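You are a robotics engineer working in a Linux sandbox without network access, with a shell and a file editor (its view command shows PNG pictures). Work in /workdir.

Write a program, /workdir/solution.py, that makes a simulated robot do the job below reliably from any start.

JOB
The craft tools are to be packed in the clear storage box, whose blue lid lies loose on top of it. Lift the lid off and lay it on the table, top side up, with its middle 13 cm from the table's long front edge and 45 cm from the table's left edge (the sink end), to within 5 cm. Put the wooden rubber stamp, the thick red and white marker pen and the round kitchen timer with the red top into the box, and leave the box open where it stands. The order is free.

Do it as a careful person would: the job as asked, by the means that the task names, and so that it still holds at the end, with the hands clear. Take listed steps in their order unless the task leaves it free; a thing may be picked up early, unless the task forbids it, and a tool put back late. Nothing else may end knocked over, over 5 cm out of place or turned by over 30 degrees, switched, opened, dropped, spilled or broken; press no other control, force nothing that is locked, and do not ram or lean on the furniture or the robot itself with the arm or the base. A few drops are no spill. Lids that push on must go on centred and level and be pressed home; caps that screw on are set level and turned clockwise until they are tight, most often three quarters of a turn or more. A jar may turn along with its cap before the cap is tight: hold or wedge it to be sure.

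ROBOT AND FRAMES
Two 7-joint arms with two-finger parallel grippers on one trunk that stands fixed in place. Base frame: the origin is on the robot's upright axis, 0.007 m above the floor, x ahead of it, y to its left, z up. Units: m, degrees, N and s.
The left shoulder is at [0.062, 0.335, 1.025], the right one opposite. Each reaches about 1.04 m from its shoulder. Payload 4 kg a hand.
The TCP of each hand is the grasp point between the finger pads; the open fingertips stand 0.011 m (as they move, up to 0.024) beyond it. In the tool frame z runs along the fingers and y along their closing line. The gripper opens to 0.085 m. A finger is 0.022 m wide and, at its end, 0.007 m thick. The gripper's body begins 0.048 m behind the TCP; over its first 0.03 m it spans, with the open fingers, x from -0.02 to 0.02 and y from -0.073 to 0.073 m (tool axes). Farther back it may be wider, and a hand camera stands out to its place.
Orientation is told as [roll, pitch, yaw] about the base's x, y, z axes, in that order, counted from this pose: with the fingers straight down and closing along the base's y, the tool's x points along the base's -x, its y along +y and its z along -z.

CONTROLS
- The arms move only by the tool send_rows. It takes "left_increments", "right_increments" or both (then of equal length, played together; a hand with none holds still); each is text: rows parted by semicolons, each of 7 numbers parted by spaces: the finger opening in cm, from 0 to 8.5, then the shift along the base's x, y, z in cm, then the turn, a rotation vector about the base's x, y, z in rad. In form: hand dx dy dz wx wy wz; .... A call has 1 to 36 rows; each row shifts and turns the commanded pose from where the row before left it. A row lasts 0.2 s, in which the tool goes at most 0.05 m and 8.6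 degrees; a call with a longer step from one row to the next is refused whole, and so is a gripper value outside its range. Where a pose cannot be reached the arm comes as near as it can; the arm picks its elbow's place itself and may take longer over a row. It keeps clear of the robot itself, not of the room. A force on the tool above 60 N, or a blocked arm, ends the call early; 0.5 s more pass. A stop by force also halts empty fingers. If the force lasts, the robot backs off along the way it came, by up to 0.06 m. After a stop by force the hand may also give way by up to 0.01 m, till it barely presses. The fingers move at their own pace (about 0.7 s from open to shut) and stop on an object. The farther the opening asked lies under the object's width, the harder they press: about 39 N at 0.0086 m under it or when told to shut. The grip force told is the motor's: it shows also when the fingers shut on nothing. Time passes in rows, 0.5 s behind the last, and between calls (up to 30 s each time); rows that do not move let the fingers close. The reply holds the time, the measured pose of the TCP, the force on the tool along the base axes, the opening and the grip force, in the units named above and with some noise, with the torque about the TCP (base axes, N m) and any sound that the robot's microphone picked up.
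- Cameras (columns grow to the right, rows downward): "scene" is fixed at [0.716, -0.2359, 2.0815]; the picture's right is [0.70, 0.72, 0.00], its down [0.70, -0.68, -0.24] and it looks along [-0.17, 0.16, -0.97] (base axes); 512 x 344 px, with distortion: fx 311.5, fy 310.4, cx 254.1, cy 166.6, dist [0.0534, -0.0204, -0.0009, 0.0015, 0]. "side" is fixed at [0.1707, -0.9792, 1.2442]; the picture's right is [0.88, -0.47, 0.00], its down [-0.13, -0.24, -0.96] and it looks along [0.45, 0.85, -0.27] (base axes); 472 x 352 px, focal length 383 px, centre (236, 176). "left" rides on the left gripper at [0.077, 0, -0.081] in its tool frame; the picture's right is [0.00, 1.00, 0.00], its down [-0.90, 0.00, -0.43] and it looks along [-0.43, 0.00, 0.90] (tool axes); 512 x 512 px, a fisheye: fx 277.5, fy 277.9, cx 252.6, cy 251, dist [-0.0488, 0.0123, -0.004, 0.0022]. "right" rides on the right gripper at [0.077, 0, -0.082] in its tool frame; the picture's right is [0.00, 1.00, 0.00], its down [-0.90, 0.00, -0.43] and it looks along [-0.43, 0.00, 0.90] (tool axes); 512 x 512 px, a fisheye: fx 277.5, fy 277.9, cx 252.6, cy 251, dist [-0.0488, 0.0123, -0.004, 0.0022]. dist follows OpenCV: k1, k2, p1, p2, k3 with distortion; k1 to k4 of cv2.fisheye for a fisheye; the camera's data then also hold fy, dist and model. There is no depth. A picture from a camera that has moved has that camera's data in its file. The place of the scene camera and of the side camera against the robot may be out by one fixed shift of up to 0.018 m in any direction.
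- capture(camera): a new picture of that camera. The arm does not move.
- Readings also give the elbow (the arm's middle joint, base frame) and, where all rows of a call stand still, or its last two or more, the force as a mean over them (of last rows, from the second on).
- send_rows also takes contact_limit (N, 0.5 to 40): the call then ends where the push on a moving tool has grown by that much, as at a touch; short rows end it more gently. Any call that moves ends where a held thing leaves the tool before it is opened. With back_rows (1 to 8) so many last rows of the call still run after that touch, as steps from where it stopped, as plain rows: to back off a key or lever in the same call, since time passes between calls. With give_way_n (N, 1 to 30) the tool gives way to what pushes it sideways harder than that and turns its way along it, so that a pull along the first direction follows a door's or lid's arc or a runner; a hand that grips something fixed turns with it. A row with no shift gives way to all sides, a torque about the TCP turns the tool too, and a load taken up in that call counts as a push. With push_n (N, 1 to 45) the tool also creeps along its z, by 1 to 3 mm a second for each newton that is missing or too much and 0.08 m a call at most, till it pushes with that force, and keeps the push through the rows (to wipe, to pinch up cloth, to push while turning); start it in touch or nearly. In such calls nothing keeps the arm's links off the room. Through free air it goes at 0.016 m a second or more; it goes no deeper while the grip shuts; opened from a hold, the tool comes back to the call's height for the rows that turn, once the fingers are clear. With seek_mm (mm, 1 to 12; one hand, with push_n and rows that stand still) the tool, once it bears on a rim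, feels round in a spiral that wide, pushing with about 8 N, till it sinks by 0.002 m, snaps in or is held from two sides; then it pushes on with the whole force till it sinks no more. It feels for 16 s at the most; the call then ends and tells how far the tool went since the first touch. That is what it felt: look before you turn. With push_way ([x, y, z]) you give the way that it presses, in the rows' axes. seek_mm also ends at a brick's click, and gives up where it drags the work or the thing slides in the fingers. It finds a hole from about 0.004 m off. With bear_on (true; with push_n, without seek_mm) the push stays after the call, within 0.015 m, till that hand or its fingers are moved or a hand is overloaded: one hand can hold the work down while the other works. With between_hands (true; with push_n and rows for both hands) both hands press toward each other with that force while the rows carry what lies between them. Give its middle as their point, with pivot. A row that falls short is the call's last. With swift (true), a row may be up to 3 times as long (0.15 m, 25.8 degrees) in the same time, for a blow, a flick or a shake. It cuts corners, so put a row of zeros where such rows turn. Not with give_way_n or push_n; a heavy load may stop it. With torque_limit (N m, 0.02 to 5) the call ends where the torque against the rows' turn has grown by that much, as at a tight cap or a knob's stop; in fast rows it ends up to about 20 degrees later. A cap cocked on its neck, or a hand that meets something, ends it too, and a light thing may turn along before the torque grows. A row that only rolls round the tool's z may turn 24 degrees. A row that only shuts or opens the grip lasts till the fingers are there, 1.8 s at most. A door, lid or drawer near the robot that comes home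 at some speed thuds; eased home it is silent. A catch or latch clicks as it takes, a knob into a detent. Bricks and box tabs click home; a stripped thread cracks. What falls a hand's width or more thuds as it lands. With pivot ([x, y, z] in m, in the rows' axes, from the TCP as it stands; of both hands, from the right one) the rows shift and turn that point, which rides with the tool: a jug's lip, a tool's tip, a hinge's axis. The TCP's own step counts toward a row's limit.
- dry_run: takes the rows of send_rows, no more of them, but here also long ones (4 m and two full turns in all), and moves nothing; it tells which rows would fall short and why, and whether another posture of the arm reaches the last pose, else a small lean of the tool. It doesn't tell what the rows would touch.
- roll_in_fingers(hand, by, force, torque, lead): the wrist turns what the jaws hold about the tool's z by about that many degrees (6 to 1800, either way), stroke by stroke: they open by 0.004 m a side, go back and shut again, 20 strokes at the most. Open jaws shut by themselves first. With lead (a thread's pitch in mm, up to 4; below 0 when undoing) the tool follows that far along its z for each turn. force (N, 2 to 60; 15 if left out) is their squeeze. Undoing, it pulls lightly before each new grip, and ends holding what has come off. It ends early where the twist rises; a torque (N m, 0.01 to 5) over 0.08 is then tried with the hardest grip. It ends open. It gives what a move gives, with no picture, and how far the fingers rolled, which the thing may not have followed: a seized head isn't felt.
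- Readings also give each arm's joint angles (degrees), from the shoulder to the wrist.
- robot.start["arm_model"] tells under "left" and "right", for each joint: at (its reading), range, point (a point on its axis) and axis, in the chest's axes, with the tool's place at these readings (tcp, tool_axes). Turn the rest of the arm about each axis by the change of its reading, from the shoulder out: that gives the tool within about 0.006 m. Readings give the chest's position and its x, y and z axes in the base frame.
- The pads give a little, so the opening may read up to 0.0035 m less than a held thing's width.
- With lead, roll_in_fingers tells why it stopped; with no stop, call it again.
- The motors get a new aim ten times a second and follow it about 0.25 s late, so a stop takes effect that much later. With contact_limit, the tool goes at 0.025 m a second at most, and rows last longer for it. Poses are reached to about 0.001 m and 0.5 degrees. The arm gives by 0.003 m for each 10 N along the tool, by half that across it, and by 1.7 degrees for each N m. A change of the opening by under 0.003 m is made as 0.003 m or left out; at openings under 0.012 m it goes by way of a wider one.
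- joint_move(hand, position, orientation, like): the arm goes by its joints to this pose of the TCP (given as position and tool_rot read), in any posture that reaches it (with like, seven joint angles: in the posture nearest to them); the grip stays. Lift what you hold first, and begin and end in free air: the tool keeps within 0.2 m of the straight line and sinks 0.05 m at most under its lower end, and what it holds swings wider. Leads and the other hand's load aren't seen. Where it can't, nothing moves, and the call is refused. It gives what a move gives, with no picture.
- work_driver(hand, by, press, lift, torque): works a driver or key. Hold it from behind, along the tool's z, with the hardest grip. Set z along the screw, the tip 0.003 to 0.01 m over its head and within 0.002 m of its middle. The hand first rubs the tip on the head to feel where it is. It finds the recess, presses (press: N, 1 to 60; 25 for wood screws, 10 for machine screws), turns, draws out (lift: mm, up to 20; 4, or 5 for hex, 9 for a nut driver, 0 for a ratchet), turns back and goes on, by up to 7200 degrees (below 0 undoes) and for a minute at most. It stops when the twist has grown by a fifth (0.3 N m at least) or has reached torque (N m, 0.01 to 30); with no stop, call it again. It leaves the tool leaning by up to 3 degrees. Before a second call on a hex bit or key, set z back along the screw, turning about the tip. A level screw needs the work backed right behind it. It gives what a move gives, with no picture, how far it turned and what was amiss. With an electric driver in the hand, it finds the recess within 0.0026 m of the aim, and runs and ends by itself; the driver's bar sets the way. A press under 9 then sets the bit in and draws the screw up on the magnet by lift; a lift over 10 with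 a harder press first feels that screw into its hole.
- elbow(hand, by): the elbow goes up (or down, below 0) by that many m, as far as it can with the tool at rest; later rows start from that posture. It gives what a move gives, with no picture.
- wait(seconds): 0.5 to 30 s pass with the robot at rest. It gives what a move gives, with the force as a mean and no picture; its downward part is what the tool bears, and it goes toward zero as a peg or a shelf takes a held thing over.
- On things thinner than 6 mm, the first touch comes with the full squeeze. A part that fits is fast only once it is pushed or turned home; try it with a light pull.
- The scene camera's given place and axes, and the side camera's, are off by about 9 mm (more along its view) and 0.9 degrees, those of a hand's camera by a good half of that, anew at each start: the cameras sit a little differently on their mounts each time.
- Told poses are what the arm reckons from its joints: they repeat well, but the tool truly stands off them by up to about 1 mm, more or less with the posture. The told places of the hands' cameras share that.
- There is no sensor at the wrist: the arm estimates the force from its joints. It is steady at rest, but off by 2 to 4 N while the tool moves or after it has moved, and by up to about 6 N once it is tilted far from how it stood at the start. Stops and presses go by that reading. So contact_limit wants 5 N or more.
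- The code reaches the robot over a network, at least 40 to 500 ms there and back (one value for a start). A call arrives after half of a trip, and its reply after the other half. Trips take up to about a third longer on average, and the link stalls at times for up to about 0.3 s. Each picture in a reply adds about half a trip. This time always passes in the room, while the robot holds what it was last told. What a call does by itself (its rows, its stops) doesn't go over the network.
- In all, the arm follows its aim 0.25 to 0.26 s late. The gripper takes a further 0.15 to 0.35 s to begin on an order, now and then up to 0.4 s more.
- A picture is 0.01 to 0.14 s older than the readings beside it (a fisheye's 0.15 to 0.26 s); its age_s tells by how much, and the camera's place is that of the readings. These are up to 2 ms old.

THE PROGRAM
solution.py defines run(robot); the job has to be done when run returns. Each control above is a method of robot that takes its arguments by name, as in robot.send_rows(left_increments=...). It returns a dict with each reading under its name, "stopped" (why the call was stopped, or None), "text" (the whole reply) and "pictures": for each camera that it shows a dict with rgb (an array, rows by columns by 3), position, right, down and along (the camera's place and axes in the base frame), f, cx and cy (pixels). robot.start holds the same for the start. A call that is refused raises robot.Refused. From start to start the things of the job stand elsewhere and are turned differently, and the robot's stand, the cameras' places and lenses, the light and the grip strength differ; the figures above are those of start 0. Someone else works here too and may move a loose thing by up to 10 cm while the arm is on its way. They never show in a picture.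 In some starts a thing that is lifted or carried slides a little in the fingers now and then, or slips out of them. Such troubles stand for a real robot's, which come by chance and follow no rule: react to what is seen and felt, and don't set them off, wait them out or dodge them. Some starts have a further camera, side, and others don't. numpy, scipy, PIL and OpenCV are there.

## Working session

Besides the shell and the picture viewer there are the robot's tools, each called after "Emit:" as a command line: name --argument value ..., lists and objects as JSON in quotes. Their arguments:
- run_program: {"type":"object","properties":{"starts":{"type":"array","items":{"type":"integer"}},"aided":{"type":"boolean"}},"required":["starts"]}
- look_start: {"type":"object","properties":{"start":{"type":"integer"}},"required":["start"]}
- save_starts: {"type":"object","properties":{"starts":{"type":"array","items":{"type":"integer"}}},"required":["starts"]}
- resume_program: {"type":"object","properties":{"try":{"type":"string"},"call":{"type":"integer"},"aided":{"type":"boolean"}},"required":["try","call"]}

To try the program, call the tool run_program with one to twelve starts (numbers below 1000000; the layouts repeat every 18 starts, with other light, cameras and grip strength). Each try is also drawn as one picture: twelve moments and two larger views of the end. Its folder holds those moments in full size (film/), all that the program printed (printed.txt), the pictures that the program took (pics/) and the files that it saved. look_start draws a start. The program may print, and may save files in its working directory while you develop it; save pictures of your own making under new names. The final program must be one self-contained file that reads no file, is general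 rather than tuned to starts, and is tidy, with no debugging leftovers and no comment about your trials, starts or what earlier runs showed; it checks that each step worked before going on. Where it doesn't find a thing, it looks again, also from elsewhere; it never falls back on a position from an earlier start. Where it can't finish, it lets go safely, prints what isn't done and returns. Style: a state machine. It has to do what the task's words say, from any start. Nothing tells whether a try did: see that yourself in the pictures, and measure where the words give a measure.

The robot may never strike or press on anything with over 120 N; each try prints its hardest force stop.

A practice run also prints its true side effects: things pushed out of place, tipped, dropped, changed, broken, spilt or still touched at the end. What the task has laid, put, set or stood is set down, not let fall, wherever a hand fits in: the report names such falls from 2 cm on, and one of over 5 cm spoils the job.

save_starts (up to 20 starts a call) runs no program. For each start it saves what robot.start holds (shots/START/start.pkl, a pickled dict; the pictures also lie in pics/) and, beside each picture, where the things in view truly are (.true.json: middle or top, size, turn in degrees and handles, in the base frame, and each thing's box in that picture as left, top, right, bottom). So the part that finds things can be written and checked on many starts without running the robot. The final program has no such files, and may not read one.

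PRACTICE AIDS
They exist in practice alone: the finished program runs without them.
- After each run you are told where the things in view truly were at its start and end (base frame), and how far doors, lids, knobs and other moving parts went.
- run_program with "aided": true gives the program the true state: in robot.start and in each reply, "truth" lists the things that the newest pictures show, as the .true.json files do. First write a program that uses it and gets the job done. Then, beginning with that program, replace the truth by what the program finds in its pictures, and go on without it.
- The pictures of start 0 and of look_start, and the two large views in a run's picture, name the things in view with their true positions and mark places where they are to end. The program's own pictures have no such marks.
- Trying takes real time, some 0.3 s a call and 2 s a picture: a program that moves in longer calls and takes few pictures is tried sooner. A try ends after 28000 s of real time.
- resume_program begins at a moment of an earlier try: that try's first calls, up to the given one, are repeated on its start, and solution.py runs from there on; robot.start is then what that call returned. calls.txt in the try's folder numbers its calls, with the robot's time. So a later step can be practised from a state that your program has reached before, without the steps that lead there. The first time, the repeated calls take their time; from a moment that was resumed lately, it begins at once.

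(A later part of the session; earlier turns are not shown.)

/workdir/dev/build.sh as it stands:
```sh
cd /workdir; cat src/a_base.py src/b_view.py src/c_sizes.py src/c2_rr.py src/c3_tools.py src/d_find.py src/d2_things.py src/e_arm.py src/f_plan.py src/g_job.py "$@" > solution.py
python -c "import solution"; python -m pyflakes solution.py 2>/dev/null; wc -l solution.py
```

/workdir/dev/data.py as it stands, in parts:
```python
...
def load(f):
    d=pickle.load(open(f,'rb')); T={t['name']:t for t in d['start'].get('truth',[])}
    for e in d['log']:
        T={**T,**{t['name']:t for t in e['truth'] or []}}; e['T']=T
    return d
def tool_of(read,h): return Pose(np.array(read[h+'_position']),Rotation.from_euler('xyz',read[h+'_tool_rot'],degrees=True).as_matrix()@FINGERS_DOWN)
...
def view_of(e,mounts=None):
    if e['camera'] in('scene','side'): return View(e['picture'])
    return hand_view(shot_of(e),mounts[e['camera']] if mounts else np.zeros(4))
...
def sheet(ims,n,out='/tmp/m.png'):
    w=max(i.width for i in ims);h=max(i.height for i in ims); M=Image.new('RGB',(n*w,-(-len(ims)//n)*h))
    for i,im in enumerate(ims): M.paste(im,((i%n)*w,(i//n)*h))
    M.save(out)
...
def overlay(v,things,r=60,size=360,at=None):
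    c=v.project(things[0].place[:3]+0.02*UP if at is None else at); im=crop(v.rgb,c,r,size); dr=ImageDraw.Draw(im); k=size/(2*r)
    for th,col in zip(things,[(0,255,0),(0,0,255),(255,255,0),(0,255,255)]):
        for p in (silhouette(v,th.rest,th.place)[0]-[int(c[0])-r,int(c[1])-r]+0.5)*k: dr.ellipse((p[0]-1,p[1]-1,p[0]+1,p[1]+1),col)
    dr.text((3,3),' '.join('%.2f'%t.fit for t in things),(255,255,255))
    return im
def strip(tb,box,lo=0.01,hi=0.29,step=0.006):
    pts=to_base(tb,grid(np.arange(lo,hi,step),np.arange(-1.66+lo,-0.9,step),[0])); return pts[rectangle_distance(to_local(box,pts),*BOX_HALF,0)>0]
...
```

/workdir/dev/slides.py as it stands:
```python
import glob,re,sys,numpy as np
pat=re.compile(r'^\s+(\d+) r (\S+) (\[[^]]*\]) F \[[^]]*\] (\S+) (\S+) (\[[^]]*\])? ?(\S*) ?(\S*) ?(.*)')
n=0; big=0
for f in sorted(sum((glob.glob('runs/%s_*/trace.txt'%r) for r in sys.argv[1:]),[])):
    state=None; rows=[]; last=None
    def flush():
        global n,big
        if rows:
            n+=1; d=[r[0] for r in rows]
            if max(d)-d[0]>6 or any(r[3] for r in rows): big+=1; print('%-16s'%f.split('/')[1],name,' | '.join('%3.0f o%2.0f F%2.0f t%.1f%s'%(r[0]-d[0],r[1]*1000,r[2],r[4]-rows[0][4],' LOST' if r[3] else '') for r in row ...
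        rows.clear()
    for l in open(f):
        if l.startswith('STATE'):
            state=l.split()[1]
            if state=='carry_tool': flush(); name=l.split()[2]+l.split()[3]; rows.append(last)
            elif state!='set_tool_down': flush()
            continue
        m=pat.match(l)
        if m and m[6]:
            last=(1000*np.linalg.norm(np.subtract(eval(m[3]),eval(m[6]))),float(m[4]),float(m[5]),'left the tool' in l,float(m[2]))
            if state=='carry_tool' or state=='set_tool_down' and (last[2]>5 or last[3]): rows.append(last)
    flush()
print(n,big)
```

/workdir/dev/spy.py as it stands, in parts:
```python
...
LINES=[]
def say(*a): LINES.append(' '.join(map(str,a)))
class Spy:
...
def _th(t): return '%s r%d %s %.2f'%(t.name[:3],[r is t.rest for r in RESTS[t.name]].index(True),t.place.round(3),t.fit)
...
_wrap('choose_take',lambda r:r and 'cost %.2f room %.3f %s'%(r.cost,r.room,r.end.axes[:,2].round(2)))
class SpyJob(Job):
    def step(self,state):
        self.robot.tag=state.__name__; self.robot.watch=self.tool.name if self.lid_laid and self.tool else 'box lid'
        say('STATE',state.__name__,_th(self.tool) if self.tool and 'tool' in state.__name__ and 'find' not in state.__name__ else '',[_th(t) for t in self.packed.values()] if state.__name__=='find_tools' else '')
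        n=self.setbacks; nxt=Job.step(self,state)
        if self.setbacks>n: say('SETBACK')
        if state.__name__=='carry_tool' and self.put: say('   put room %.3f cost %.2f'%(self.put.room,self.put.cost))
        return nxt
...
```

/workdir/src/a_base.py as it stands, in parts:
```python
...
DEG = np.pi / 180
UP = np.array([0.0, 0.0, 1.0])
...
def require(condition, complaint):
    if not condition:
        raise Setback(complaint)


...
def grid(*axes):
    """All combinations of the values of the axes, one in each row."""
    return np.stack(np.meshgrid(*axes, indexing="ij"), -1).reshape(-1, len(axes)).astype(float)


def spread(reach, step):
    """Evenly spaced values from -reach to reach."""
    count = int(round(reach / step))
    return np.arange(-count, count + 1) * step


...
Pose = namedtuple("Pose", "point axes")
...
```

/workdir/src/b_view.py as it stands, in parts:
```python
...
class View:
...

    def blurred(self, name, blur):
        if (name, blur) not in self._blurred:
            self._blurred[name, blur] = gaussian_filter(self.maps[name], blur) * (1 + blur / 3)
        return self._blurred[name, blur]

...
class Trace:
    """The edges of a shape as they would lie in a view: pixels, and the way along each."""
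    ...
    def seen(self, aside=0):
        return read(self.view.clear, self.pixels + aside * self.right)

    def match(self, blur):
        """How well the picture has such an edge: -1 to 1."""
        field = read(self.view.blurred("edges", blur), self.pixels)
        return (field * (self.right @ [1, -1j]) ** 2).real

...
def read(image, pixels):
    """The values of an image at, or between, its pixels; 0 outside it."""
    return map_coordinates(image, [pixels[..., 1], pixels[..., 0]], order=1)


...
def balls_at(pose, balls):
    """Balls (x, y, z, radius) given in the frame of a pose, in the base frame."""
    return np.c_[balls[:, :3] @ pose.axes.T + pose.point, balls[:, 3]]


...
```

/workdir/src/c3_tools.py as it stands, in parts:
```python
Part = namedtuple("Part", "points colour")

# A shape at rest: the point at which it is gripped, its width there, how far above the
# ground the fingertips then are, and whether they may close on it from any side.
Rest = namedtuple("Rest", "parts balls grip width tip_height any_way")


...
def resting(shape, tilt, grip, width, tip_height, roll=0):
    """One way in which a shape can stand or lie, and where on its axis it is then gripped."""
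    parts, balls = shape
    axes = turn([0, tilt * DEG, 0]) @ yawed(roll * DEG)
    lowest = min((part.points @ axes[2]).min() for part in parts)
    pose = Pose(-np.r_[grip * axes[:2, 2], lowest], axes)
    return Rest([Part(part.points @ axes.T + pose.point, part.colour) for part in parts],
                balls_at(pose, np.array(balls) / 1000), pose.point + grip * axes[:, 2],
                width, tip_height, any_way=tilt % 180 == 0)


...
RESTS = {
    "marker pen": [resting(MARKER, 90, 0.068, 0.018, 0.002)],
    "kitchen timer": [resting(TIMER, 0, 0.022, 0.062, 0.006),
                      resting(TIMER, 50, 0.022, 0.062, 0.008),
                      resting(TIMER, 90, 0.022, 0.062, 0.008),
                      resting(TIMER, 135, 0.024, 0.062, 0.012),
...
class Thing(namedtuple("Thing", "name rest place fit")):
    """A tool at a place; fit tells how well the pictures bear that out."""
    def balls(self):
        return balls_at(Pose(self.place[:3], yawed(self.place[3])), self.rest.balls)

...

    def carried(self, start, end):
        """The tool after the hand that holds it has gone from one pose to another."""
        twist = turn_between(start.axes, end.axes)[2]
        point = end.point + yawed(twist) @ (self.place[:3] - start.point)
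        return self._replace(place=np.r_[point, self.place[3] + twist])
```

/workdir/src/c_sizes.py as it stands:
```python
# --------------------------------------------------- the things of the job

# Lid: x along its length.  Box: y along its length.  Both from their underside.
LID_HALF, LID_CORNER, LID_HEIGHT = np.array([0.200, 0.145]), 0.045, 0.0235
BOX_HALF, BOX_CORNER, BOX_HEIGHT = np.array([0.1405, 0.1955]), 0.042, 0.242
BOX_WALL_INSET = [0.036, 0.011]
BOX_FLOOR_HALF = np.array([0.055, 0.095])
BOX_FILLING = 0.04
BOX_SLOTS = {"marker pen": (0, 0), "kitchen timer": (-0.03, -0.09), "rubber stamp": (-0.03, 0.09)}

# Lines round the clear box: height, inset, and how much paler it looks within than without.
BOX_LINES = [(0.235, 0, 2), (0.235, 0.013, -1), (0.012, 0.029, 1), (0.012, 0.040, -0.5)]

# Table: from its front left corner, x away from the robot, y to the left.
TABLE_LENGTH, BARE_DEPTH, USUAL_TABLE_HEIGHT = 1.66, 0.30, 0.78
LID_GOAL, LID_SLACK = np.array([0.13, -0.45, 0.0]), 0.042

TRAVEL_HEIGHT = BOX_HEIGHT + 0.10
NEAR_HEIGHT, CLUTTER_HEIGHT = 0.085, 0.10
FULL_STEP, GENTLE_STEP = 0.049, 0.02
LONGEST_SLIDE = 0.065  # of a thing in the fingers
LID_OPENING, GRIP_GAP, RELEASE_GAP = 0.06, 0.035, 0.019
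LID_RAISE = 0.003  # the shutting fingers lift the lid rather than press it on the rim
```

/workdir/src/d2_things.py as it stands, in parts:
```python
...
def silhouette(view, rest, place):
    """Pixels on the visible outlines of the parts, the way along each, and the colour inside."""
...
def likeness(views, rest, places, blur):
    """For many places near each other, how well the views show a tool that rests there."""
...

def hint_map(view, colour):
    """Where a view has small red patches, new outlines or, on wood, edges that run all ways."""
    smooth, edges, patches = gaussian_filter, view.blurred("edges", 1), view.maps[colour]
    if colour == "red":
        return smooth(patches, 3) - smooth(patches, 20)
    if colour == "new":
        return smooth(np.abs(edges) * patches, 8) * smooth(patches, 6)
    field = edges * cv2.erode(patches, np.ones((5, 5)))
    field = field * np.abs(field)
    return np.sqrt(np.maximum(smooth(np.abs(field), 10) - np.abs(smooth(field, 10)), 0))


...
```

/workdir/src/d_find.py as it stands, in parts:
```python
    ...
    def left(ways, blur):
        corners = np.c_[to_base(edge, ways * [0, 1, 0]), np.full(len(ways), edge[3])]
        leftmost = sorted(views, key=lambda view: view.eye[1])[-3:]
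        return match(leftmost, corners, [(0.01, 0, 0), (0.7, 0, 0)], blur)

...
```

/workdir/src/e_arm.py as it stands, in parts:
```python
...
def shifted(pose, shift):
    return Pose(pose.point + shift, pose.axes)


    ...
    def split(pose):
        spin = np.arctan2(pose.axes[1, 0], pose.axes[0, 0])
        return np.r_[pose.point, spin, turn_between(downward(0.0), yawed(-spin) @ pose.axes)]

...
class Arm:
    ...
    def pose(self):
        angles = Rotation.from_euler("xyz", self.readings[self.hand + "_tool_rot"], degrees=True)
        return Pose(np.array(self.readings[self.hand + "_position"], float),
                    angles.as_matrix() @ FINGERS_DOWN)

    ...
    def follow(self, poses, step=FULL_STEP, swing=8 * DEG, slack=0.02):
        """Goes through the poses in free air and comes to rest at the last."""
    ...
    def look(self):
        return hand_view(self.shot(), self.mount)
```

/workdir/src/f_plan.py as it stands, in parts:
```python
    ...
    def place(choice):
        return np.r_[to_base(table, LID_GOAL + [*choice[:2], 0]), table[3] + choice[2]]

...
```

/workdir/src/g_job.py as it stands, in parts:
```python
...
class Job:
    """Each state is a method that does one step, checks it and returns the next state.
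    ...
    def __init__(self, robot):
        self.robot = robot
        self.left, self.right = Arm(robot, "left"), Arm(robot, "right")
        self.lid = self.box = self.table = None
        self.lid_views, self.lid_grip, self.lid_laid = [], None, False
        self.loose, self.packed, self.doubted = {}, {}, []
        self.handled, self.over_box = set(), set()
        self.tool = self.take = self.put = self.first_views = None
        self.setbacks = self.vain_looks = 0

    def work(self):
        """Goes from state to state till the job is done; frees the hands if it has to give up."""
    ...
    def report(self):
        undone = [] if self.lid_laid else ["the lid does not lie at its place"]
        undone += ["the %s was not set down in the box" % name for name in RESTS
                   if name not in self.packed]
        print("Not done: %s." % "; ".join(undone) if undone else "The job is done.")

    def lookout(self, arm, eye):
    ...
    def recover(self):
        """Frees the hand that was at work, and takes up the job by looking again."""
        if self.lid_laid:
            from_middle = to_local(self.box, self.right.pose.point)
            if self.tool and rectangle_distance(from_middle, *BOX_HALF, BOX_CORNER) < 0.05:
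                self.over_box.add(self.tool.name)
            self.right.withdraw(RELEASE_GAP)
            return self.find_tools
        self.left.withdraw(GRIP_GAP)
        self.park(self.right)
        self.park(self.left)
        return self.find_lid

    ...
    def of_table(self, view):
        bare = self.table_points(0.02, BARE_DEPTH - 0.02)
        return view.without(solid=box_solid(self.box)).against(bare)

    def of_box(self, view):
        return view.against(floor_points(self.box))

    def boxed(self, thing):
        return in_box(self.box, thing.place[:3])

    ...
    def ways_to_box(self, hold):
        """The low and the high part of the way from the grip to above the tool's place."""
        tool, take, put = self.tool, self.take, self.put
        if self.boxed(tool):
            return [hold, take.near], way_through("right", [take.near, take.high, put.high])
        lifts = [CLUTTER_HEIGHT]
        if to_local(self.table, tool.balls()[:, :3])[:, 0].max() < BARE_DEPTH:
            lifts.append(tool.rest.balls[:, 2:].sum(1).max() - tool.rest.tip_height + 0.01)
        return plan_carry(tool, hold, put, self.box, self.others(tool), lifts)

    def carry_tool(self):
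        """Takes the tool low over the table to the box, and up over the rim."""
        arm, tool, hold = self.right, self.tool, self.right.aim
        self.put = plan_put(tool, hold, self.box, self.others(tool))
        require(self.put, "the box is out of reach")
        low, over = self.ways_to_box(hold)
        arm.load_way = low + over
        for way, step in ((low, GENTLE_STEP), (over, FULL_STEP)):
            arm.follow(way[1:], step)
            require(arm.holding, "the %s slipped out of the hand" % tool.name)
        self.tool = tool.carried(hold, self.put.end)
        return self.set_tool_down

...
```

```bash
cd /workdir && cp -r src /tmp/src_v1 && python - <<'EOF'
import re
def sub(f,a,b):
    s=open(f).read(); assert s.count(a)==1,(f,a); open(f,'w').write(s.replace(a,b))
sub('src/c3_tools.py','''# A shape at rest: the point at which it is gripped, its width there, how far above the
# ground the fingertips then are, and whether they may close on it from any side.
Rest = namedtuple("Rest", "parts balls grip width tip_height any_way")
''','''# A shape at rest: the point at which it is gripped, its width there, how far above the ground
# and below its top the fingertips then are, and whether they may close on it from any side.
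Rest = namedtuple("Rest", "parts balls grip width tip_height tip_depth any_way")
''')
sub('src/c3_tools.py','''    return Rest([Part(part.points @ axes.T + pose.point, part.colour) for part in parts],
                balls_at(pose, np.array(balls) / 1000), pose.point + grip * axes[:, 2],
                width, tip_height, any_way=tilt % 180 == 0)
''','''    balls = balls_at(pose, np.array(balls) / 1000)
    return Rest([Part(part.points @ axes.T + pose.point, part.colour) for part in parts],
                balls, pose.point + grip * axes[:, 2], width, tip_height,
                tip_depth=balls[:, 2:].sum(1).max() - tip_height, any_way=tilt % 180 == 0)
''')
sub('src/g_job.py','''            lifts.append(tool.rest.balls[:, 2:].sum(1).max() - tool.rest.tip_height + 0.01)
''','''            lifts.append(tool.rest.tip_depth + 0.01)
''')
sub('src/g_job.py','''        for way, step in ((low, GENTLE_STEP), (over, FULL_STEP)):
            arm.follow(way[1:], step)
            require(arm.holding, "the %s slipped out of the hand" % tool.name)
''','''        arm.follow(low[1:], GENTLE_STEP)
        view = self.of_box(arm.look()) if self.boxed(tool) else self.of_table(arm.look())
        require(arm.holding and not has_sagged(view, tool.carried(hold, arm.pose)),
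                "the %s has slid in the fingers" % tool.name)
        arm.follow(over[1:])
        require(arm.holding, "the %s slipped out of the hand" % tool.name)
''')
sub('src/d2_things.py','''def hint_map(view, colour):''','''def sag_fits(view, thing):
    changes = grid(spread(0.006, 0.001), spread(0.006, 0.001), [0], [0])
    sags = np.arange(-0.004, thing.rest.tip_depth, 0.002)
    return sags, np.array([likeness([view], thing.rest, thing.place + changes - [0, 0, sag, 0], 2.5).max() for sag in sags])


def has_sagged(view, thing):
    """Whether a held tool shows well below the place that it had in the fingers."""
    sags, fits = sag_fits(view, thing)
    return fits.max() > fits[sags < 0.015].max() + 0.05


def hint_map(view, colour):''')
EOF
cat > dev/sag.py <<'EOF'


import random
SAGS=[]
_hs=has_sagged
def has_sagged(view,thing):
    t=time.time(); s,f=sag_fits(view,thing); r=_hs(view,thing)
    say('   > sag %s best %.0f fit %.2f seated %.2f %s %.1fs'%(thing.name,1000*s[f.argmax()],f.max(),f[s<0.015].max(),r,(time.time()-t)/2)); return r
class SagJob(SpyJob):
    done=()
    def grip_tool(self):
        n=self.tool.name; self.d=0; k=self.done.count(n)
        plan={'kitchen timer':[random.uniform(0.025,0.04),random.uniform(0,0.01)],'rubber stamp':[random.uniform(0.02,0.027)]}.get(n,[])
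        if k<len(plan) and self.tool.rest is RESTS[n][0]:
            self.done+=(n,); self.d=plan[k]; say('   inject %.0f'%(1000*self.d))
            self.take=self.take._replace(end=shifted(self.take.end,self.d*UP))
        return Job.grip_tool(self)
    def carry_tool(self):
        arm=self.right; true=arm.aim; arm.aim=shifted(true,-self.d*UP); f=self.ways_to_box
        def ways(hold): arm.aim=true; SAGS.append(dict(n=len(self.robot.log),name=self.tool.name,rest=[r is self.tool.rest for r in RESTS[self.tool.name]].index(True),place=self.tool.place,hold=tuple(hold),d=self.d)); return f(hold)
        self.ways_to_box=ways
        try: return Job.carry_tool(self)
        finally: del self.ways_to_box
def run(robot):
    r=Spy(robot); j=SagJob(r)
    try: j.work(); j.report()
    except Exception: print(traceback.format_exc())
    finally:
        open('trace.txt','w').write('\n'.join(LINES)+'\n')
        pickle.dump(dict(log=r.log,start=r.start,mounts=dict(left=j.left.mount,right=j.right.mount),box=j.box,table=j.table,lid=j.lid,sags=SAGS),open('log.pkl','wb'))
EOF
bash dev/build.sh dev/spy.py dev/sag.py
```

```text
1648 solution.py
```

Emit:
run_program --starts '[90006,90009,90012,90017]' --aided true

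```text
start 90006: the program ran to its end; ended at 428 s after 146 calls; force stops 0; side effects: none; picture: runs/034_start90006/film.png
truly, at the start (base frame, m): box lid middle [0.618, -0.053, 1.037], turned 174.0 degrees; kitchen timer middle [0.664, -0.611, 0.8], turned -91.0 degrees; storage box middle [0.598, -0.051, 0.904], turned 84.0 degrees; rubber stamp middle [0.544, -0.33, 0.822], turned 155.0 degrees; marker pen middle [0.537, -0.541, 0.792], turned -172.0 degrees; plywood blank middle [0.607, -0.044, 0.817], turned 87.0 degrees; plywood blank middle [0.602, -0.051, 0.805], turned 84.0 degrees
truly, at the end (base frame, m): box lid middle [0.634, 0.395, 0.795], turned 162.0 degrees; wooden table leaf top [0.647, 0.018, 0.783], turned -94.0 degrees; kitchen timer middle [0.589, -0.136, 0.84], turned 9.0 degrees; storage box middle [0.598, -0.051, 0.904], turned 84.0 degrees; rubber stamp middle [0.579, 0.046, 0.862], turned 175.0 degrees; marker pen middle [0.598, -0.046, 0.832], turned -152.0 degrees
truly, parts that move: dial turns from 0 (shut) to 355 (open) degrees: 0 at the start, 0 to 0.1 on the way, 0 at the end
Setback in carry_tool: the rubber stamp has slid in the fingers
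Setback in carry_tool: the kitchen timer has slid in the fingers
The job is done.

start 90009: the program ran to its end; ended at 466 s after 158 calls; force stops 0; side effects: none; picture: runs/034_start90009/film.png
truly, at the start (base frame, m): box lid middle [0.605, 0.057, 1.025], turned 5.0 degrees; kitchen timer middle [0.663, -0.211, 0.788], turned 107.0 degrees; storage box middle [0.625, 0.059, 0.892], turned -85.0 degrees; rubber stamp middle [0.764, -0.267, 0.81], turned 145.0 degrees; marker pen middle [0.758, -0.578, 0.78], turned 92.0 degrees
truly, at the end (base frame, m): box lid middle [0.525, 0.49, 0.783], turned -11.0 degrees; wooden table leaf top [0.598, 0.126, 0.771], turned -85.0 degrees; kitchen timer middle [0.606, -0.017, 0.842], turned -121.0 degrees; storage box middle [0.625, 0.059, 0.892], turned -85.0 degrees; rubber stamp middle [0.602, 0.129, 0.85], turned 163.0 degrees; marker pen middle [0.625, 0.058, 0.82], turned -149.0 degrees
truly, parts that move: dial turns from 0 (shut) to 355 (open) degrees: 0 at the start, 0 to 1.7 on the way, 1 at the end
Setback in carry_tool: the kitchen timer has slid in the fingers
Setback in recover: the right hand lost what it held
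Setback in carry_tool: the right hand lost what it held
Setback in carry_tool: the right hand lost what it held
The job is done.

start 90012: the program ran to its end; ended at 413 s after 148 calls; force stops 0; side effects: none; picture: runs/034_start90012/film.png
truly, at the start (base frame, m): box lid middle [0.606, 0.105, 1.035], turned 175.0 degrees; wooden table leaf top [0.586, 0.15, 0.781], turned -86.0 degrees; kitchen timer middle [0.667, -0.453, 0.799], turned 94.0 degrees; storage box middle [0.586, 0.107, 0.902], turned 85.0 degrees; rubber stamp middle [0.72, -0.21, 0.82], turned 11.0 degrees; marker pen middle [0.742, -0.374, 0.79], turned -91.0 degrees
truly, at the end (base frame, m): box lid middle [0.536, 0.529, 0.793], turned 164.0 degrees; wooden table leaf top [0.586, 0.15, 0.781], turned -86.0 degrees; kitchen timer middle [0.591, 0.018, 0.838], turned -145.0 degrees; storage box middle [0.586, 0.107, 0.902], turned 85.0 degrees; rubber stamp middle [0.593, 0.183, 0.86], turned 32.0 degrees; marker pen middle [0.587, 0.092, 0.83], turned 27.0 degrees
truly, parts that move: dial turns from 0 (shut) to 355 (open) degrees: 0 at the start, 0 to 0.2 on the way, 0.2 at the end
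Setback in carry_tool: the rubber stamp has slid in the fingers
Setback in carry_tool: the kitchen timer has slid in the fingers
The job is done.

start 90017: the program ran to its end; ended at 439 s after 146 calls; force stops 0; side effects: none; picture: runs/034_start90017/film.png
truly, at the start (base frame, m): box lid middle [0.481, 0.074, 1.04], turned -176.0 degrees; kitchen timer middle [0.477, -0.395, 0.804], turned 106.0 degrees; storage box middle [0.461, 0.072, 0.907], turned 94.0 degrees; rubber stamp middle [0.47, -0.308, 0.825], turned 45.0 degrees; marker pen middle [0.588, -0.463, 0.795], turned 40.0 degrees; plywood blank middle [0.469, 0.081, 0.82], turned 97.0 degrees; plywood blank middle [0.465, 0.073, 0.808], turned 94.0 degrees; plywood blank middle [0.462, 0.064, 0.796], turned 91.0 degrees
truly, at the end (base frame, m): box lid middle [0.453, 0.538, 0.798], turned 162.0 degrees; wooden table leaf top [0.487, 0.162, 0.786], turned -89.0 degrees; kitchen timer middle [0.435, 0.014, 0.844], turned 146.0 degrees; storage box middle [0.461, 0.072, 0.907], turned 94.0 degrees; rubber stamp middle [0.441, 0.15, 0.865], turned -14.0 degrees; marker pen middle [0.506, 0.092, 0.835], turned 80.0 degrees
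truly, parts that move: dial turns from 0 (shut) to 355 (open) degrees: 0 at the start, 0 to 0 on the way, 0 at the end
Setback in carry_tool: the rubber stamp has slid in the fingers
Setback in carry_tool: the kitchen timer has slid in the fingers
The job is done.
```

```bash
cd /workdir && for d in runs/034_*; do echo $d; grep "inject\|> sag\|SETBACK" $d/trace.txt; done
```

```text
runs/034_start90006
   inject 21
   > sag rubber stamp best 22 fit 0.43 seated 0.37 True 0.1s
SETBACK
   > sag rubber stamp best 2 fit 0.36 seated 0.36 False 0.1s
   > sag marker pen best -4 fit 0.44 seated 0.44 False 0.1s
   inject 33
   > sag kitchen timer best 30 fit 0.49 seated 0.19 True 0.1s
SETBACK
   inject 9
   > sag kitchen timer best 6 fit 0.36 seated 0.36 False 0.1s
runs/034_start90009
   inject 39
   > sag kitchen timer best 40 fit 0.48 seated 0.05 True 0.2s
SETBACK
SETBACK
   inject 22
   > sag rubber stamp best 38 fit 0.40 seated 0.36 False 0.1s
   inject 9
   > sag kitchen timer best 10 fit 0.33 seated 0.33 False 0.1s
SETBACK
   > sag kitchen timer best -2 fit 0.28 seated 0.28 False 0.2s
SETBACK
   > sag marker pen best 0 fit 0.41 seated 0.41 False 0.1s
runs/034_start90012
   inject 21
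   > sag rubber stamp best 46 fit 0.38 seated 0.25 True 0.1s
SETBACK
   > sag rubber stamp best 28 fit 0.32 seated 0.28 False 0.1s
   > sag marker pen best 4 fit 0.24 seated 0.24 False 0.1s
   inject 38
   > sag kitchen timer best 36 fit 0.46 seated 0.02 True 0.1s
SETBACK
   inject 3
   > sag kitchen timer best 4 fit 0.29 seated 0.29 False 0.1s
runs/034_start90017
   inject 20
   > sag rubber stamp best 20 fit 0.39 seated 0.27 True 0.1s
SETBACK
   > sag rubber stamp best 24 fit 0.37 seated 0.36 False 0.1s
   inject 39
   > sag kitchen timer best 36 fit 0.45 seated 0.07 True 0.1s
SETBACK
   inject 5
   > sag kitchen timer best 4 fit 0.29 seated 0.29 False 0.1s
   > sag marker pen best 2 fit 0.34 seated 0.34 False 0.0s
```

```bash
cd /workdir && python dev/slides.py 034; sed -n '/inject 39/,$p' runs/034_start90009/trace.txt | grep -v "capture\|> fit_box\|> cand\|> choose" | cut -c1-150 | grep -A9 "STATE grip_tool\|inject 39\|STATE recover" | head -110
cat > dev/t_sag.py <<'EOF'
exec(open('dev/data.py').read())
def cases(runs):
    for f in sorted(sum((glob.glob('runs/%s_*/log.pkl'%r) for r in runs),[])):
        d=load(f)
        for s in d['sags']:
            e=d['log'][s['n']]
            if e['tag']!='carry_tool': continue
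            pose=tool_of(e['read'],'right'); hold=Pose(*s['hold']); th=Thing(s['name'],RESTS[s['name']][s['rest']],s['place'],0)
            v=view_of(e,d['mounts']); pts=strip(d['table'],d['box'],0.02,0.28)
            yield f.split('/')[1],s,e,v,pts,d,th,hold,pose
if __name__=='__main__':
    ims=[]
    for n,s,e,v,pts,d,th,hold,pose in cases(sys.argv[1:]):
        t=th.carried(hold,pose); t=t._replace(place=t.place-[0,0,s['d'],0],fit=s['d']*100)
        ims.append(overlay(v,[t],r=150,size=300,at=pose.point+0.01*pose.axes[:,2]))
    sheet(ims,5)
EOF
python dev/t_sag.py 034
```

```text
034_start90009   kitr0   0 o62 F39 t0.0 |  -1 o62 F39 t3.9 | 284 o12 F 0 t6.1 LOST
034_start90009   marr0   0 o17 F39 t0.0 |  39 o 0 F29 t2.9 LOST
21 2
   inject 39
   42 r 119.3 [0.6642, -0.2131, 0.8822] F [-0.4, 0.1, -1.3] 0.0851 0.2 [0.663, -0.211, 0.788] 107.0 0   
   43 r 121.9 [0.6638, -0.213, 0.8357] F [-1.5, -1.4, -0.8] 0.0851 0.0 [0.663, -0.211, 0.788] 107.0 0   
   44 r 124.0 [0.6639, -0.213, 0.8361] F [-1.3, -1.7, -0.9] 0.0621 39.0 [0.663, -0.211, 0.788] 107.0 0   
STATE carry_tool kit r0 [ 0.663 -0.212  0.771  0.   ] 0.74 
   45 r 130.6 [0.6626, -0.3265, 0.8735] F [0.1, -0.6, -2.5] 0.0621 39.3 [0.661, -0.328, 0.826] -133.0 0   
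   > sag kitchen timer best 40 fit 0.48 seated 0.05 True 0.2s
SETBACK
   put room 0.031 cost 0.33
STATE recover  
   47 r 133.2 [0.6627, -0.327, 0.8733] F [-0.7, 0.1, 0.7] 0.0477 1.5 [0.659, -0.327, 0.788] -144.0 0 stopped in row 8 (right hand): the held thing lef
SETBACK
STATE recover  
   48 r 135.2 [0.6624, -0.3273, 0.8733] F [-1.1, 0.5, 0.9] 0.0672 0.0 [0.659, -0.327, 0.788] -144.0 0   
   49 r 142.8 [0.6031, -0.0192, 1.1125] F [0.4, -1.9, -1.7] 0.0672 0.1 [0.659, -0.327, 0.788] -144.0 0   
   50 r 144.2 [0.6032, -0.0193, 1.1125] F [0.3, -1.7, -2.0] 0.0851 0.1 [0.659, -0.327, 0.788] -144.0 0   
STATE find_tools  []
   51 r 147.7 [0.505, -0.0426, 1.187] F [-0.5, -1.1, -2.4] 0.0851 0.0 [0.659, -0.327, 0.788] -144.0 0   [ 40  17  -1  64  15  82 -41]
   53 r 149.6 [0.5652, -0.2618, 1.117] F [-0.3, -0.2, -3.6] 0.0851 0.1 [0.659, -0.327, 0.788] -144.0 0   
   55 r 151.7 [0.5846, -0.502, 1.087] F [0.9, -1.3, -2.9] 0.0851 0.0 [0.659, -0.327, 0.788] -144.0 0   
   > fallen_candidates ['mar r0 [ 0.685 -0.263  0.771  4.723] 0.07', 'mar r0 [ 0.685 -0.263  0.771  4.723] 0.07', 'mar r0 [ 0.629 -0.222  0.771  1.785
   > fallen_candidates ['kit r0 [ 0.66  -0.326  0.771  0.   ] 0.49', 'kit r0 [ 0.66  -0.326  0.771  0.   ] 0.49', 'kit r0 [ 0.66  -0.326  0.771  0.   
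--
STATE grip_tool rub r0 [ 0.765 -0.267  0.771  2.531] 0.60 
   inject 22
   61 r 189.4 [0.7655, -0.2664, 0.9124] F [-1.8, -1.6, -1.7] 0.0621 0.0 [0.764, -0.267, 0.81] 145.0 0   
   62 r 192.6 [0.7656, -0.267, 0.85] F [-1.5, -1.8, 0.0] 0.0621 0.1 [0.764, -0.267, 0.81] 145.0 0   
   63 r 194.3 [0.7656, -0.267, 0.8503] F [-1.6, -2.0, 0.2] 0.0256 38.8 [0.764, -0.267, 0.81] 145.0 0   
STATE carry_tool rub r0 [ 0.765 -0.267  0.771  2.531] 0.60 
   64 r 198.7 [0.6537, -0.2372, 0.8854] F [-0.7, -1.3, -1.1] 0.0253 38.8 [0.653, -0.237, 0.846] 165.0 2   
   > sag rubber stamp best 38 fit 0.40 seated 0.36 False 0.1s
   66 r 202.3 [0.6039, 0.1315, 1.1134] F [-0.8, -2.0, -2.4] 0.0253 38.6 [0.611, 0.136, 1.076] 163.0 15   
   put room 0.039 cost 0.34
--
STATE grip_tool kit r0 [ 0.66  -0.327  0.771  0.   ] 0.69 
   inject 9
   84 r 263.0 [0.6593, -0.3278, 0.8801] F [-1.5, -0.3, -1.0] 0.0851 0.0 [0.659, -0.327, 0.788] -144.0 0   
   85 r 266.8 [0.6589, -0.3278, 0.8042] F [-0.5, 0.5, -0.8] 0.0851 0.2 [0.659, -0.327, 0.788] -144.0 0   
   86 r 268.9 [0.6594, -0.3275, 0.805] F [-0.5, 0.1, -0.5] 0.0621 38.6 [0.659, -0.327, 0.788] -144.0 0   
STATE carry_tool kit r0 [ 0.66  -0.327  0.771  0.   ] 0.69 
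   87 r 272.8 [0.6587, -0.2932, 0.8719] F [-2.6, -1.0, 0.1] 0.0621 38.7 [0.658, -0.293, 0.856] -104.0 0   
   > sag kitchen timer best 10 fit 0.33 seated 0.33 False 0.1s
   89 r 275.0 [0.6502, -0.2024, 1.064] F [0.5, -1.8, -0.8] 0.0115 0.4 [0.763, -0.298, 0.802] -121.0 90 stopped in row 5 (right hand): the held thing l
SETBACK
--
STATE recover  
   90 r 276.6 [0.6503, -0.2025, 1.064] F [-0.5, -0.4, -0.2] 0.0304 0.1 [0.767, -0.293, 0.802] -121.0 90   
   91 r 280.2 [0.6024, -0.0166, 1.113] F [-0.6, -0.1, 0.2] 0.0304 0.1 [0.767, -0.293, 0.802] -121.0 90   
   92 r 282.0 [0.6024, -0.0167, 1.113] F [-0.4, 0.0, 0.3] 0.0848 0.0 [0.767, -0.293, 0.802] -121.0 90   
STATE find_tools  ['rub r0 [0.602 0.13  0.811 2.847] 0.47']
   93 r 285.2 [0.5049, -0.0385, 1.1874] F [1.9, -2.8, -2.4] 0.0848 0.0 [0.767, -0.293, 0.802] -121.0 90   [ 41  18   0  63  15  82 -41]
   95 r 287.3 [0.5644, -0.2591, 1.1163] F [1.7, -1.8, -2.3] 0.0848 0.1 [0.767, -0.293, 0.802] -121.0 90   
   97 r 289.4 [0.5849, -0.4993, 1.0867] F [0.3, -1.3, -4.1] 0.0848 0.0 [0.767, -0.293, 0.802] -121.0 90   
   > fallen_candidates ['mar r0 [ 0.781 -0.26   0.771  1.881] 0.07', 'mar r0 [ 0.789 -0.328  0.771  5.232] 0.07', 'mar r0 [ 0.788 -0.33   0.771  5.311
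   > fallen_candidates ['kit r2 [ 0.773 -0.295  0.771  5.738] 0.55', 'kit r2 [ 0.773 -0.295  0.771  5.749] 0.55', 'kit r2 [ 0.773 -0.295  0.771  5.749
--
STATE grip_tool kit r2 [ 0.772 -0.295  0.771  5.738] 0.55 
   103 r 318.6 [0.7719, -0.2962, 0.8842] F [-0.8, -0.8, -2.1] 0.0848 0.1 [0.767, -0.293, 0.802] -121.0 90   
   104 r 322.6 [0.7713, -0.296, 0.7986] F [-1.4, 0.3, -1.8] 0.0848 0.0 [0.767, -0.293, 0.802] -121.0 90   
   105 r 324.7 [0.7714, -0.2959, 0.7991] F [-1.1, 0.1, -1.8] 0.0611 38.3 [0.767, -0.293, 0.802] -121.0 90   
STATE carry_tool kit r2 [ 0.772 -0.295  0.771  5.738] 0.55 
   106 r 328.3 [0.6598, -0.2961, 0.8681] F [1.0, -0.7, -2.7] 0.0611 38.3 [0.655, -0.293, 0.871] -121.0 90   
   > sag kitchen timer best -2 fit 0.28 seated 0.28 False 0.2s
   108 r 331.6 [0.6125, -0.0147, 1.1132] F [-1.0, -1.4, -5.3] 0.0611 38.3 [0.607, -0.012, 1.116] -122.0 87   
   put room 0.033 cost 0.50
STATE set_tool_down kit r2 [ 0.613 -0.015  0.811  5.738] 0.55 
--
STATE grip_tool mar r0 [ 0.757 -0.578  0.771  1.593] 0.50 
   126 r 372.0 [0.7541, -0.5785, 0.8851] F [1.0, 0.9, -2.4] 0.0531 0.2 [0.758, -0.578, 0.78] 92.0 0   
   127 r 376.0 [0.7547, -0.5782, 0.7989] F [0.8, -1.7, -1.7] 0.0531 0.0 [0.758, -0.578, 0.78] 92.0 0   
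   128 r 377.8 [0.7548, -0.5781, 0.7994] F [0.8, -1.8, -1.5] 0.0168 38.6 [0.758, -0.578, 0.78] 91.0 0   
STATE carry_tool mar r0 [ 0.757 -0.578  0.771  1.593] 0.50 
   129 r 380.7 [0.7188, -0.4816, 0.8279] F [-0.1, -0.9, -2.2] 0.0 29.3 [0.735, -0.512, 0.78] 92.0 18 stopped in row 9 (right hand): the held thing lef
SETBACK
   put room 0.014 cost 1.48
STATE recover  
   130 r 382.1 [0.7188, -0.4813, 0.8281] F [-0.2, -1.2, -2.3] 0.0189 0.0 [0.735, -0.512, 0.78] 92.0 18   
   131 r 389.9 [0.6548, -0.1661, 1.09] F [-1.6, -3.1, -0.8] 0.0189 0.0 [0.735, -0.512, 0.78] 92.0 18   
   132 r 393.1 [0.6663, 0.0197, 1.1081] F [-0.7, -1.2, -4.4] 0.0189 0.0 [0.735, -0.512, 0.78] 92.0 18   
   133 r 394.9 [0.6663, 0.0197, 1.1082] F [-0.9, -1.1, -4.7] 0.0848 0.0 [0.735, -0.512, 0.78] 92.0 18   
STATE find_tools  ['rub r0 [0.602 0.13  0.811 2.847] 0.47', 'kit r2 [ 0.61  -0.02   0.811  5.738] 0.73']
   134 r 400.8 [0.5044, -0.0384, 1.1874] F [0.8, -1.0, -3.3] 0.0851 0.1 [0.735, -0.512, 0.78] 92.0 18   [ 42  18   1  63  14  82 -41]
   136 r 402.9 [0.5653, -0.2591, 1.1165] F [-1.3, -1.9, -1.9] 0.0848 0.1 [0.735, -0.512, 0.78] 92.0 18   
   138 r 404.8 [0.5851, -0.4988, 1.0862] F [-0.1, -1.1, -1.7] 0.0848 0.0 [0.735, -0.512, 0.78] 92.0 18   
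   > fallen_candidates ['mar r0 [ 0.735 -0.511  0.771  1.582] 0.59', 'mar r0 [ 0.735 -0.511  0.771  1.582] 0.59', 'mar r0 [ 0.735 -0.554  0.771  4.718
--
STATE grip_tool mar r0 [ 0.734 -0.513  0.771  1.593] 0.64 
   144 r 424.3 [0.7346, -0.5128, 0.8814] F [-1.7, -0.7, 0.0] 0.0528 0.1 [0.735, -0.512, 0.78] 92.0 18   
   145 r 428.3 [0.7343, -0.5128, 0.7961] F [-0.5, -1.4, 1.2] 0.0528 0.0 [0.735, -0.512, 0.78] 92.0 18   
   146 r 430.1 [0.7345, -0.5128, 0.7963] F [-1.0, -1.0, 0.7] 0.0163 38.6 [0.736, -0.512, 0.78] 91.0 19   
STATE carry_tool mar r0 [ 0.734 -0.513  0.771  1.593] 0.64 
   147 r 438.2 [0.6598, -0.2971, 0.8252] F [-0.2, 0.0, -1.4] 0.0163 39.1 [0.659, -0.295, 0.809] -149.0 19   
   > sag marker pen best 0 fit 0.41 seated 0.41 False 0.1s
   149 r 441.9 [0.6265, 0.0582, 1.1128] F [-0.2, -2.1, -4.2] 0.0163 38.8 [0.63, 0.062, 1.097] -149.0 26   
   put room 0.009 cost 1.70
STATE set_tool_down mar r0 [0.626 0.057 0.811 3.688] 0.64 
```

View /tmp/m.png

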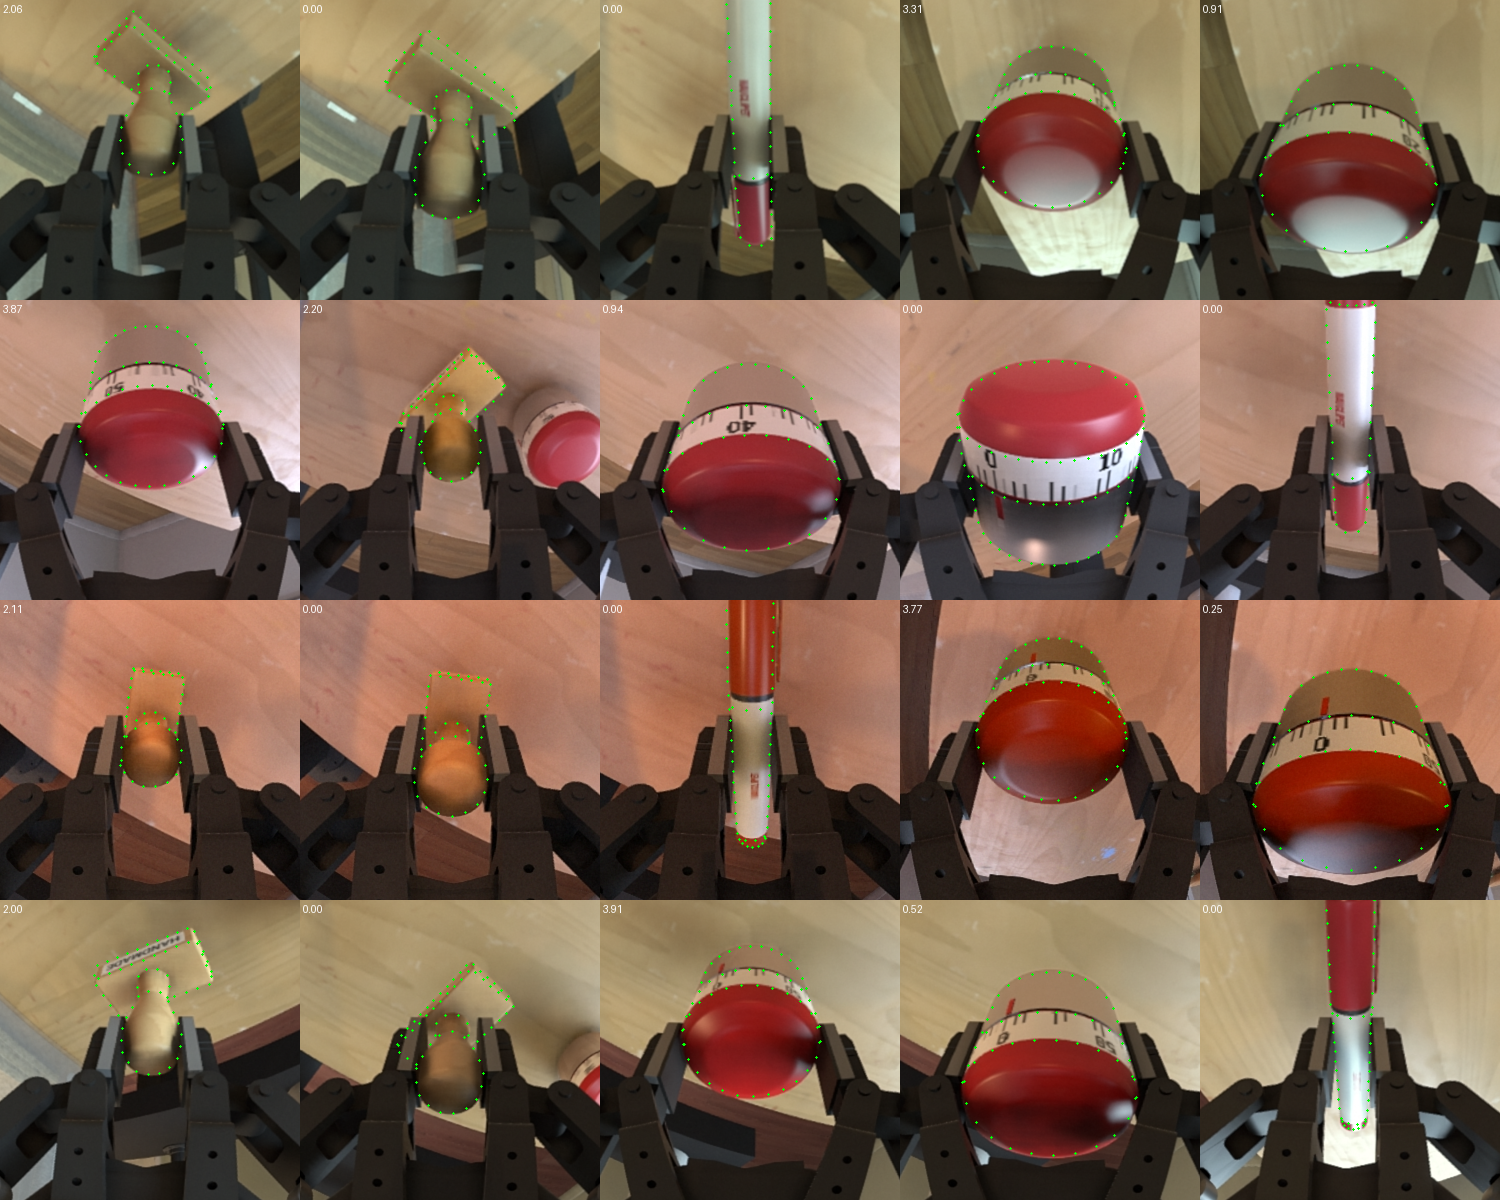

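```bash
cd /workdir && cat > dev/t_sag2.py <<'EOF'
__name__='x'
exec(open('dev/t_sag.py').read())
def fits(view,thing,blur,r):
    sags=np.arange(-0.003,thing.rest.tip_depth-0.01,0.001); sh=grid(spread(r,2),spread(r,2))[:,None]; out=[]
    for sag in sags:
        px,ways,_=silhouette(view,thing.rest,thing.place-[0,0,sag,0]); t=Trace(view,px+sh,ways)
        out.append((t.match(blur).sum(1)/t.seen().sum(1).clip(1)).max())
    return sags,np.array(out)
for n,s,e,v,pts,d,th,hold,pose in cases(sys.argv[1:]):
    t=th.carried(hold,pose); o=[]
    for blur,r in((1.5,6),(2.5,6),(1.5,10),(2.5,10)):
        sg,f=fits(v,t,blur,r); o.append('%3.0f %.2f/%.2f'%(1000*sg[f.argmax()],f[sg<0.015].max(),f[sg>=0.015].max(initial=0)))
    print(n,th.name[:3],'true %2.0f'%(1000*s['d']),'lean %2.0f'%(np.linalg.norm(np.cross(pose.axes[2],hold.axes[2]))/DEG),' | '.join(o))
EOF
python dev/t_sag2.py 034 | sort -k2,2
```

```text
034_start90006 kit true  9 lean  1   7 0.60/0.25 |   7 0.49/0.26 |   7 0.60/0.25 |   7 0.49/0.26
034_start90006 kit true 33 lean  0  30 0.32/0.53 |  30 0.33/0.47 |  30 0.32/0.53 |  30 0.33/0.47
034_start90009 kit true  0 lean  0   0 0.48/0.25 |   0 0.44/0.26 |   0 0.48/0.29 |   0 0.44/0.30
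034_start90009 kit true  9 lean  0   9 0.53/0.25 |   9 0.45/0.27 |   9 0.53/0.26 |   9 0.45/0.28
034_start90009 kit true 39 lean  0  38 0.24/0.45 |  38 0.23/0.39 |  38 0.28/0.45 |  38 0.23/0.39
034_start90012 kit true  3 lean  0   2 0.55/0.20 |   2 0.46/0.17 |   2 0.55/0.20 |   2 0.46/0.17
034_start90012 kit true 38 lean  0  39 0.29/0.46 |  39 0.27/0.40 |  39 0.29/0.46 |  39 0.27/0.40
034_start90017 kit true  5 lean  0   3 0.50/0.21 |   3 0.43/0.20 |   3 0.50/0.21 |   3 0.43/0.21
034_start90017 kit true 39 lean  0  35 0.37/0.43 |  35 0.33/0.37 |  35 0.37/0.43 |  35 0.33/0.37
034_start90006 mar true  0 lean  0  -3 0.53/0.00 |  -3 0.44/0.00 |  -3 0.53/0.00 |  -3 0.44/0.00
034_start90009 mar true  0 lean  0  -3 0.49/0.00 |  -3 0.41/0.00 |  -3 0.49/0.00 |  -3 0.41/0.00
034_start90012 mar true  0 lean  0   2 0.47/0.00 |   2 0.41/0.00 |   2 0.47/0.00 |   2 0.41/0.00
034_start90017 mar true  0 lean  0   4 0.50/0.00 |   1 0.47/0.00 |   4 0.50/0.00 |   1 0.47/0.00
034_start90006 rub true  0 lean  0   2 0.33/0.12 |   2 0.31/0.13 |   2 0.33/0.15 |   2 0.31/0.16
034_start90006 rub true 21 lean  0  20 0.30/0.39 |  20 0.29/0.34 |  20 0.30/0.39 |  20 0.29/0.34
034_start90009 rub true 22 lean  0  17 0.28/0.36 |  17 0.28/0.32 |  17 0.31/0.36 |  17 0.30/0.32
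034_start90012 rub true  0 lean  1   0 0.34/0.28 |  -1 0.34/0.29 |   0 0.34/0.28 |  -1 0.34/0.29
034_start90012 rub true 21 lean  0  21 0.23/0.32 |  21 0.25/0.31 |  21 0.23/0.32 |  21 0.25/0.31
034_start90017 rub true  0 lean  0  -1 0.38/0.30 |   1 0.37/0.32 |  -1 0.38/0.30 |   1 0.37/0.32
034_start90017 rub true 20 lean  0  20 0.24/0.31 |  21 0.24/0.29 |  20 0.24/0.31 |  21 0.24/0.29
```

```bash
cd /workdir && python - <<'EOF'
import re
def sub(f,a,b):
    s=open(f).read(); assert s.count(a)==1,(f,a); open(f,'w').write(s.replace(a,b))
s=open('src/d2_things.py').read(); i=s.index('def sag_fits'); j=s.index('def hint_map')
open('src/d2_things.py','w').write(s[:i]+'''def sag_fit(view, thing, sag):
    """How well the edges in a view bear out a tool that hangs so far below its place."""
    pixels, ways, _ = silhouette(view, thing.rest, thing.place - [0, 0, sag, 0])
    trace = Trace(view, pixels + grid(spread(8, 2), spread(8, 2))[:, None], ways)
    return (trace.match(1.5).sum(1) / np.maximum(trace.seen().sum(1), len(pixels) / 3)).max()


def has_sagged(view, thing):
    """Whether a held tool has slid too far down the fingers to be lifted high."""
    sags = np.arange(-0.003, thing.rest.tip_depth - 0.01, 0.001)
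    fits = np.array([sag_fit(view, thing, sag) for sag in sags])
    return fits.max() > fits[sags < SAFE_SLIDE].max() + 0.03


'''+s[j:])
sub('src/c_sizes.py','LONGEST_SLIDE = 0.065  # of a thing in the fingers','SAFE_SLIDE, LONGEST_SLIDE = 0.015, 0.065  # of a thing in the fingers')
sub('src/b_view.py','''    def blurred(self, name, blur):''','''    def carried(self, start, end):
        """The same view, as if the hand that took it in one pose had stood in another."""
        view, turning = copy.copy(self), start.axes @ end.axes.T
        view.eye, view.axes = end.point + (self.eye - start.point) @ turning, self.axes @ turning
        return view

    def blurred(self, name, blur):''')
sub('src/g_job.py','''        view = self.of_box(arm.look()) if self.boxed(tool) else self.of_table(arm.look())
        require(arm.holding and not has_sagged(view, tool.carried(hold, arm.pose)),
''','''        require(arm.holding and not has_sagged(arm.look().carried(arm.pose, hold), tool),
''')
sub('src/g_job.py','''"""Takes the tool low over the table to the box, and up over the rim."""''','''"""Takes the tool low over the table to the box and, if it sits well, over the rim."""''')
sub('src/g_job.py','''        self.handled, self.over_box = set(), set()
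''','''        self.handled, self.over_box, self.dropped = set(), set(), set()
''')
sub('src/g_job.py','''        print("Not done: %s." % "; ".join(undone) if undone else "The job is done.")
''','''        for name in sorted(self.dropped):
            print("On its way, the %s slipped out of the hand and fell." % name)
        print("Not done: %s." % "; ".join(undone) if undone else "Lid and tools are in place.")
''')
sub('src/g_job.py','''        if self.lid_laid:
            from_middle''','''        if any(arm.load_way and not arm.holding for arm in (self.left, self.right)):
            self.dropped.add(self.tool.name if self.lid_laid else "lid")
        if self.lid_laid:
            from_middle''')
# dev wrappers
s=open('dev/sag.py').read(); i=s.index('_hs=has_sagged'); j=s.index('class SagJob')
open('dev/sag.py','w').write(s[:i]+s[j:])
sub('dev/spy.py','class SpyJob(Job):','''_hs=has_sagged
def has_sagged(view,thing):
    s=np.arange(-0.003,thing.rest.tip_depth-0.01,0.001); f=np.array([sag_fit(view,thing,x) for x in s]); r=_hs(view,thing)
    say('   > sag %s best %.0f seated %.2f slid %.2f %s'%(_th(thing)[:6],1000*s[f.argmax()],f[s<0.015].max(),f[s>=0.015].max(initial=0),r)); return r
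class SpyJob(Job):''')
EOF
bash dev/build.sh dev/spy.py dev/sag.py; awk 'length>100' src/*.py
```

```text
1659 solution.py
```

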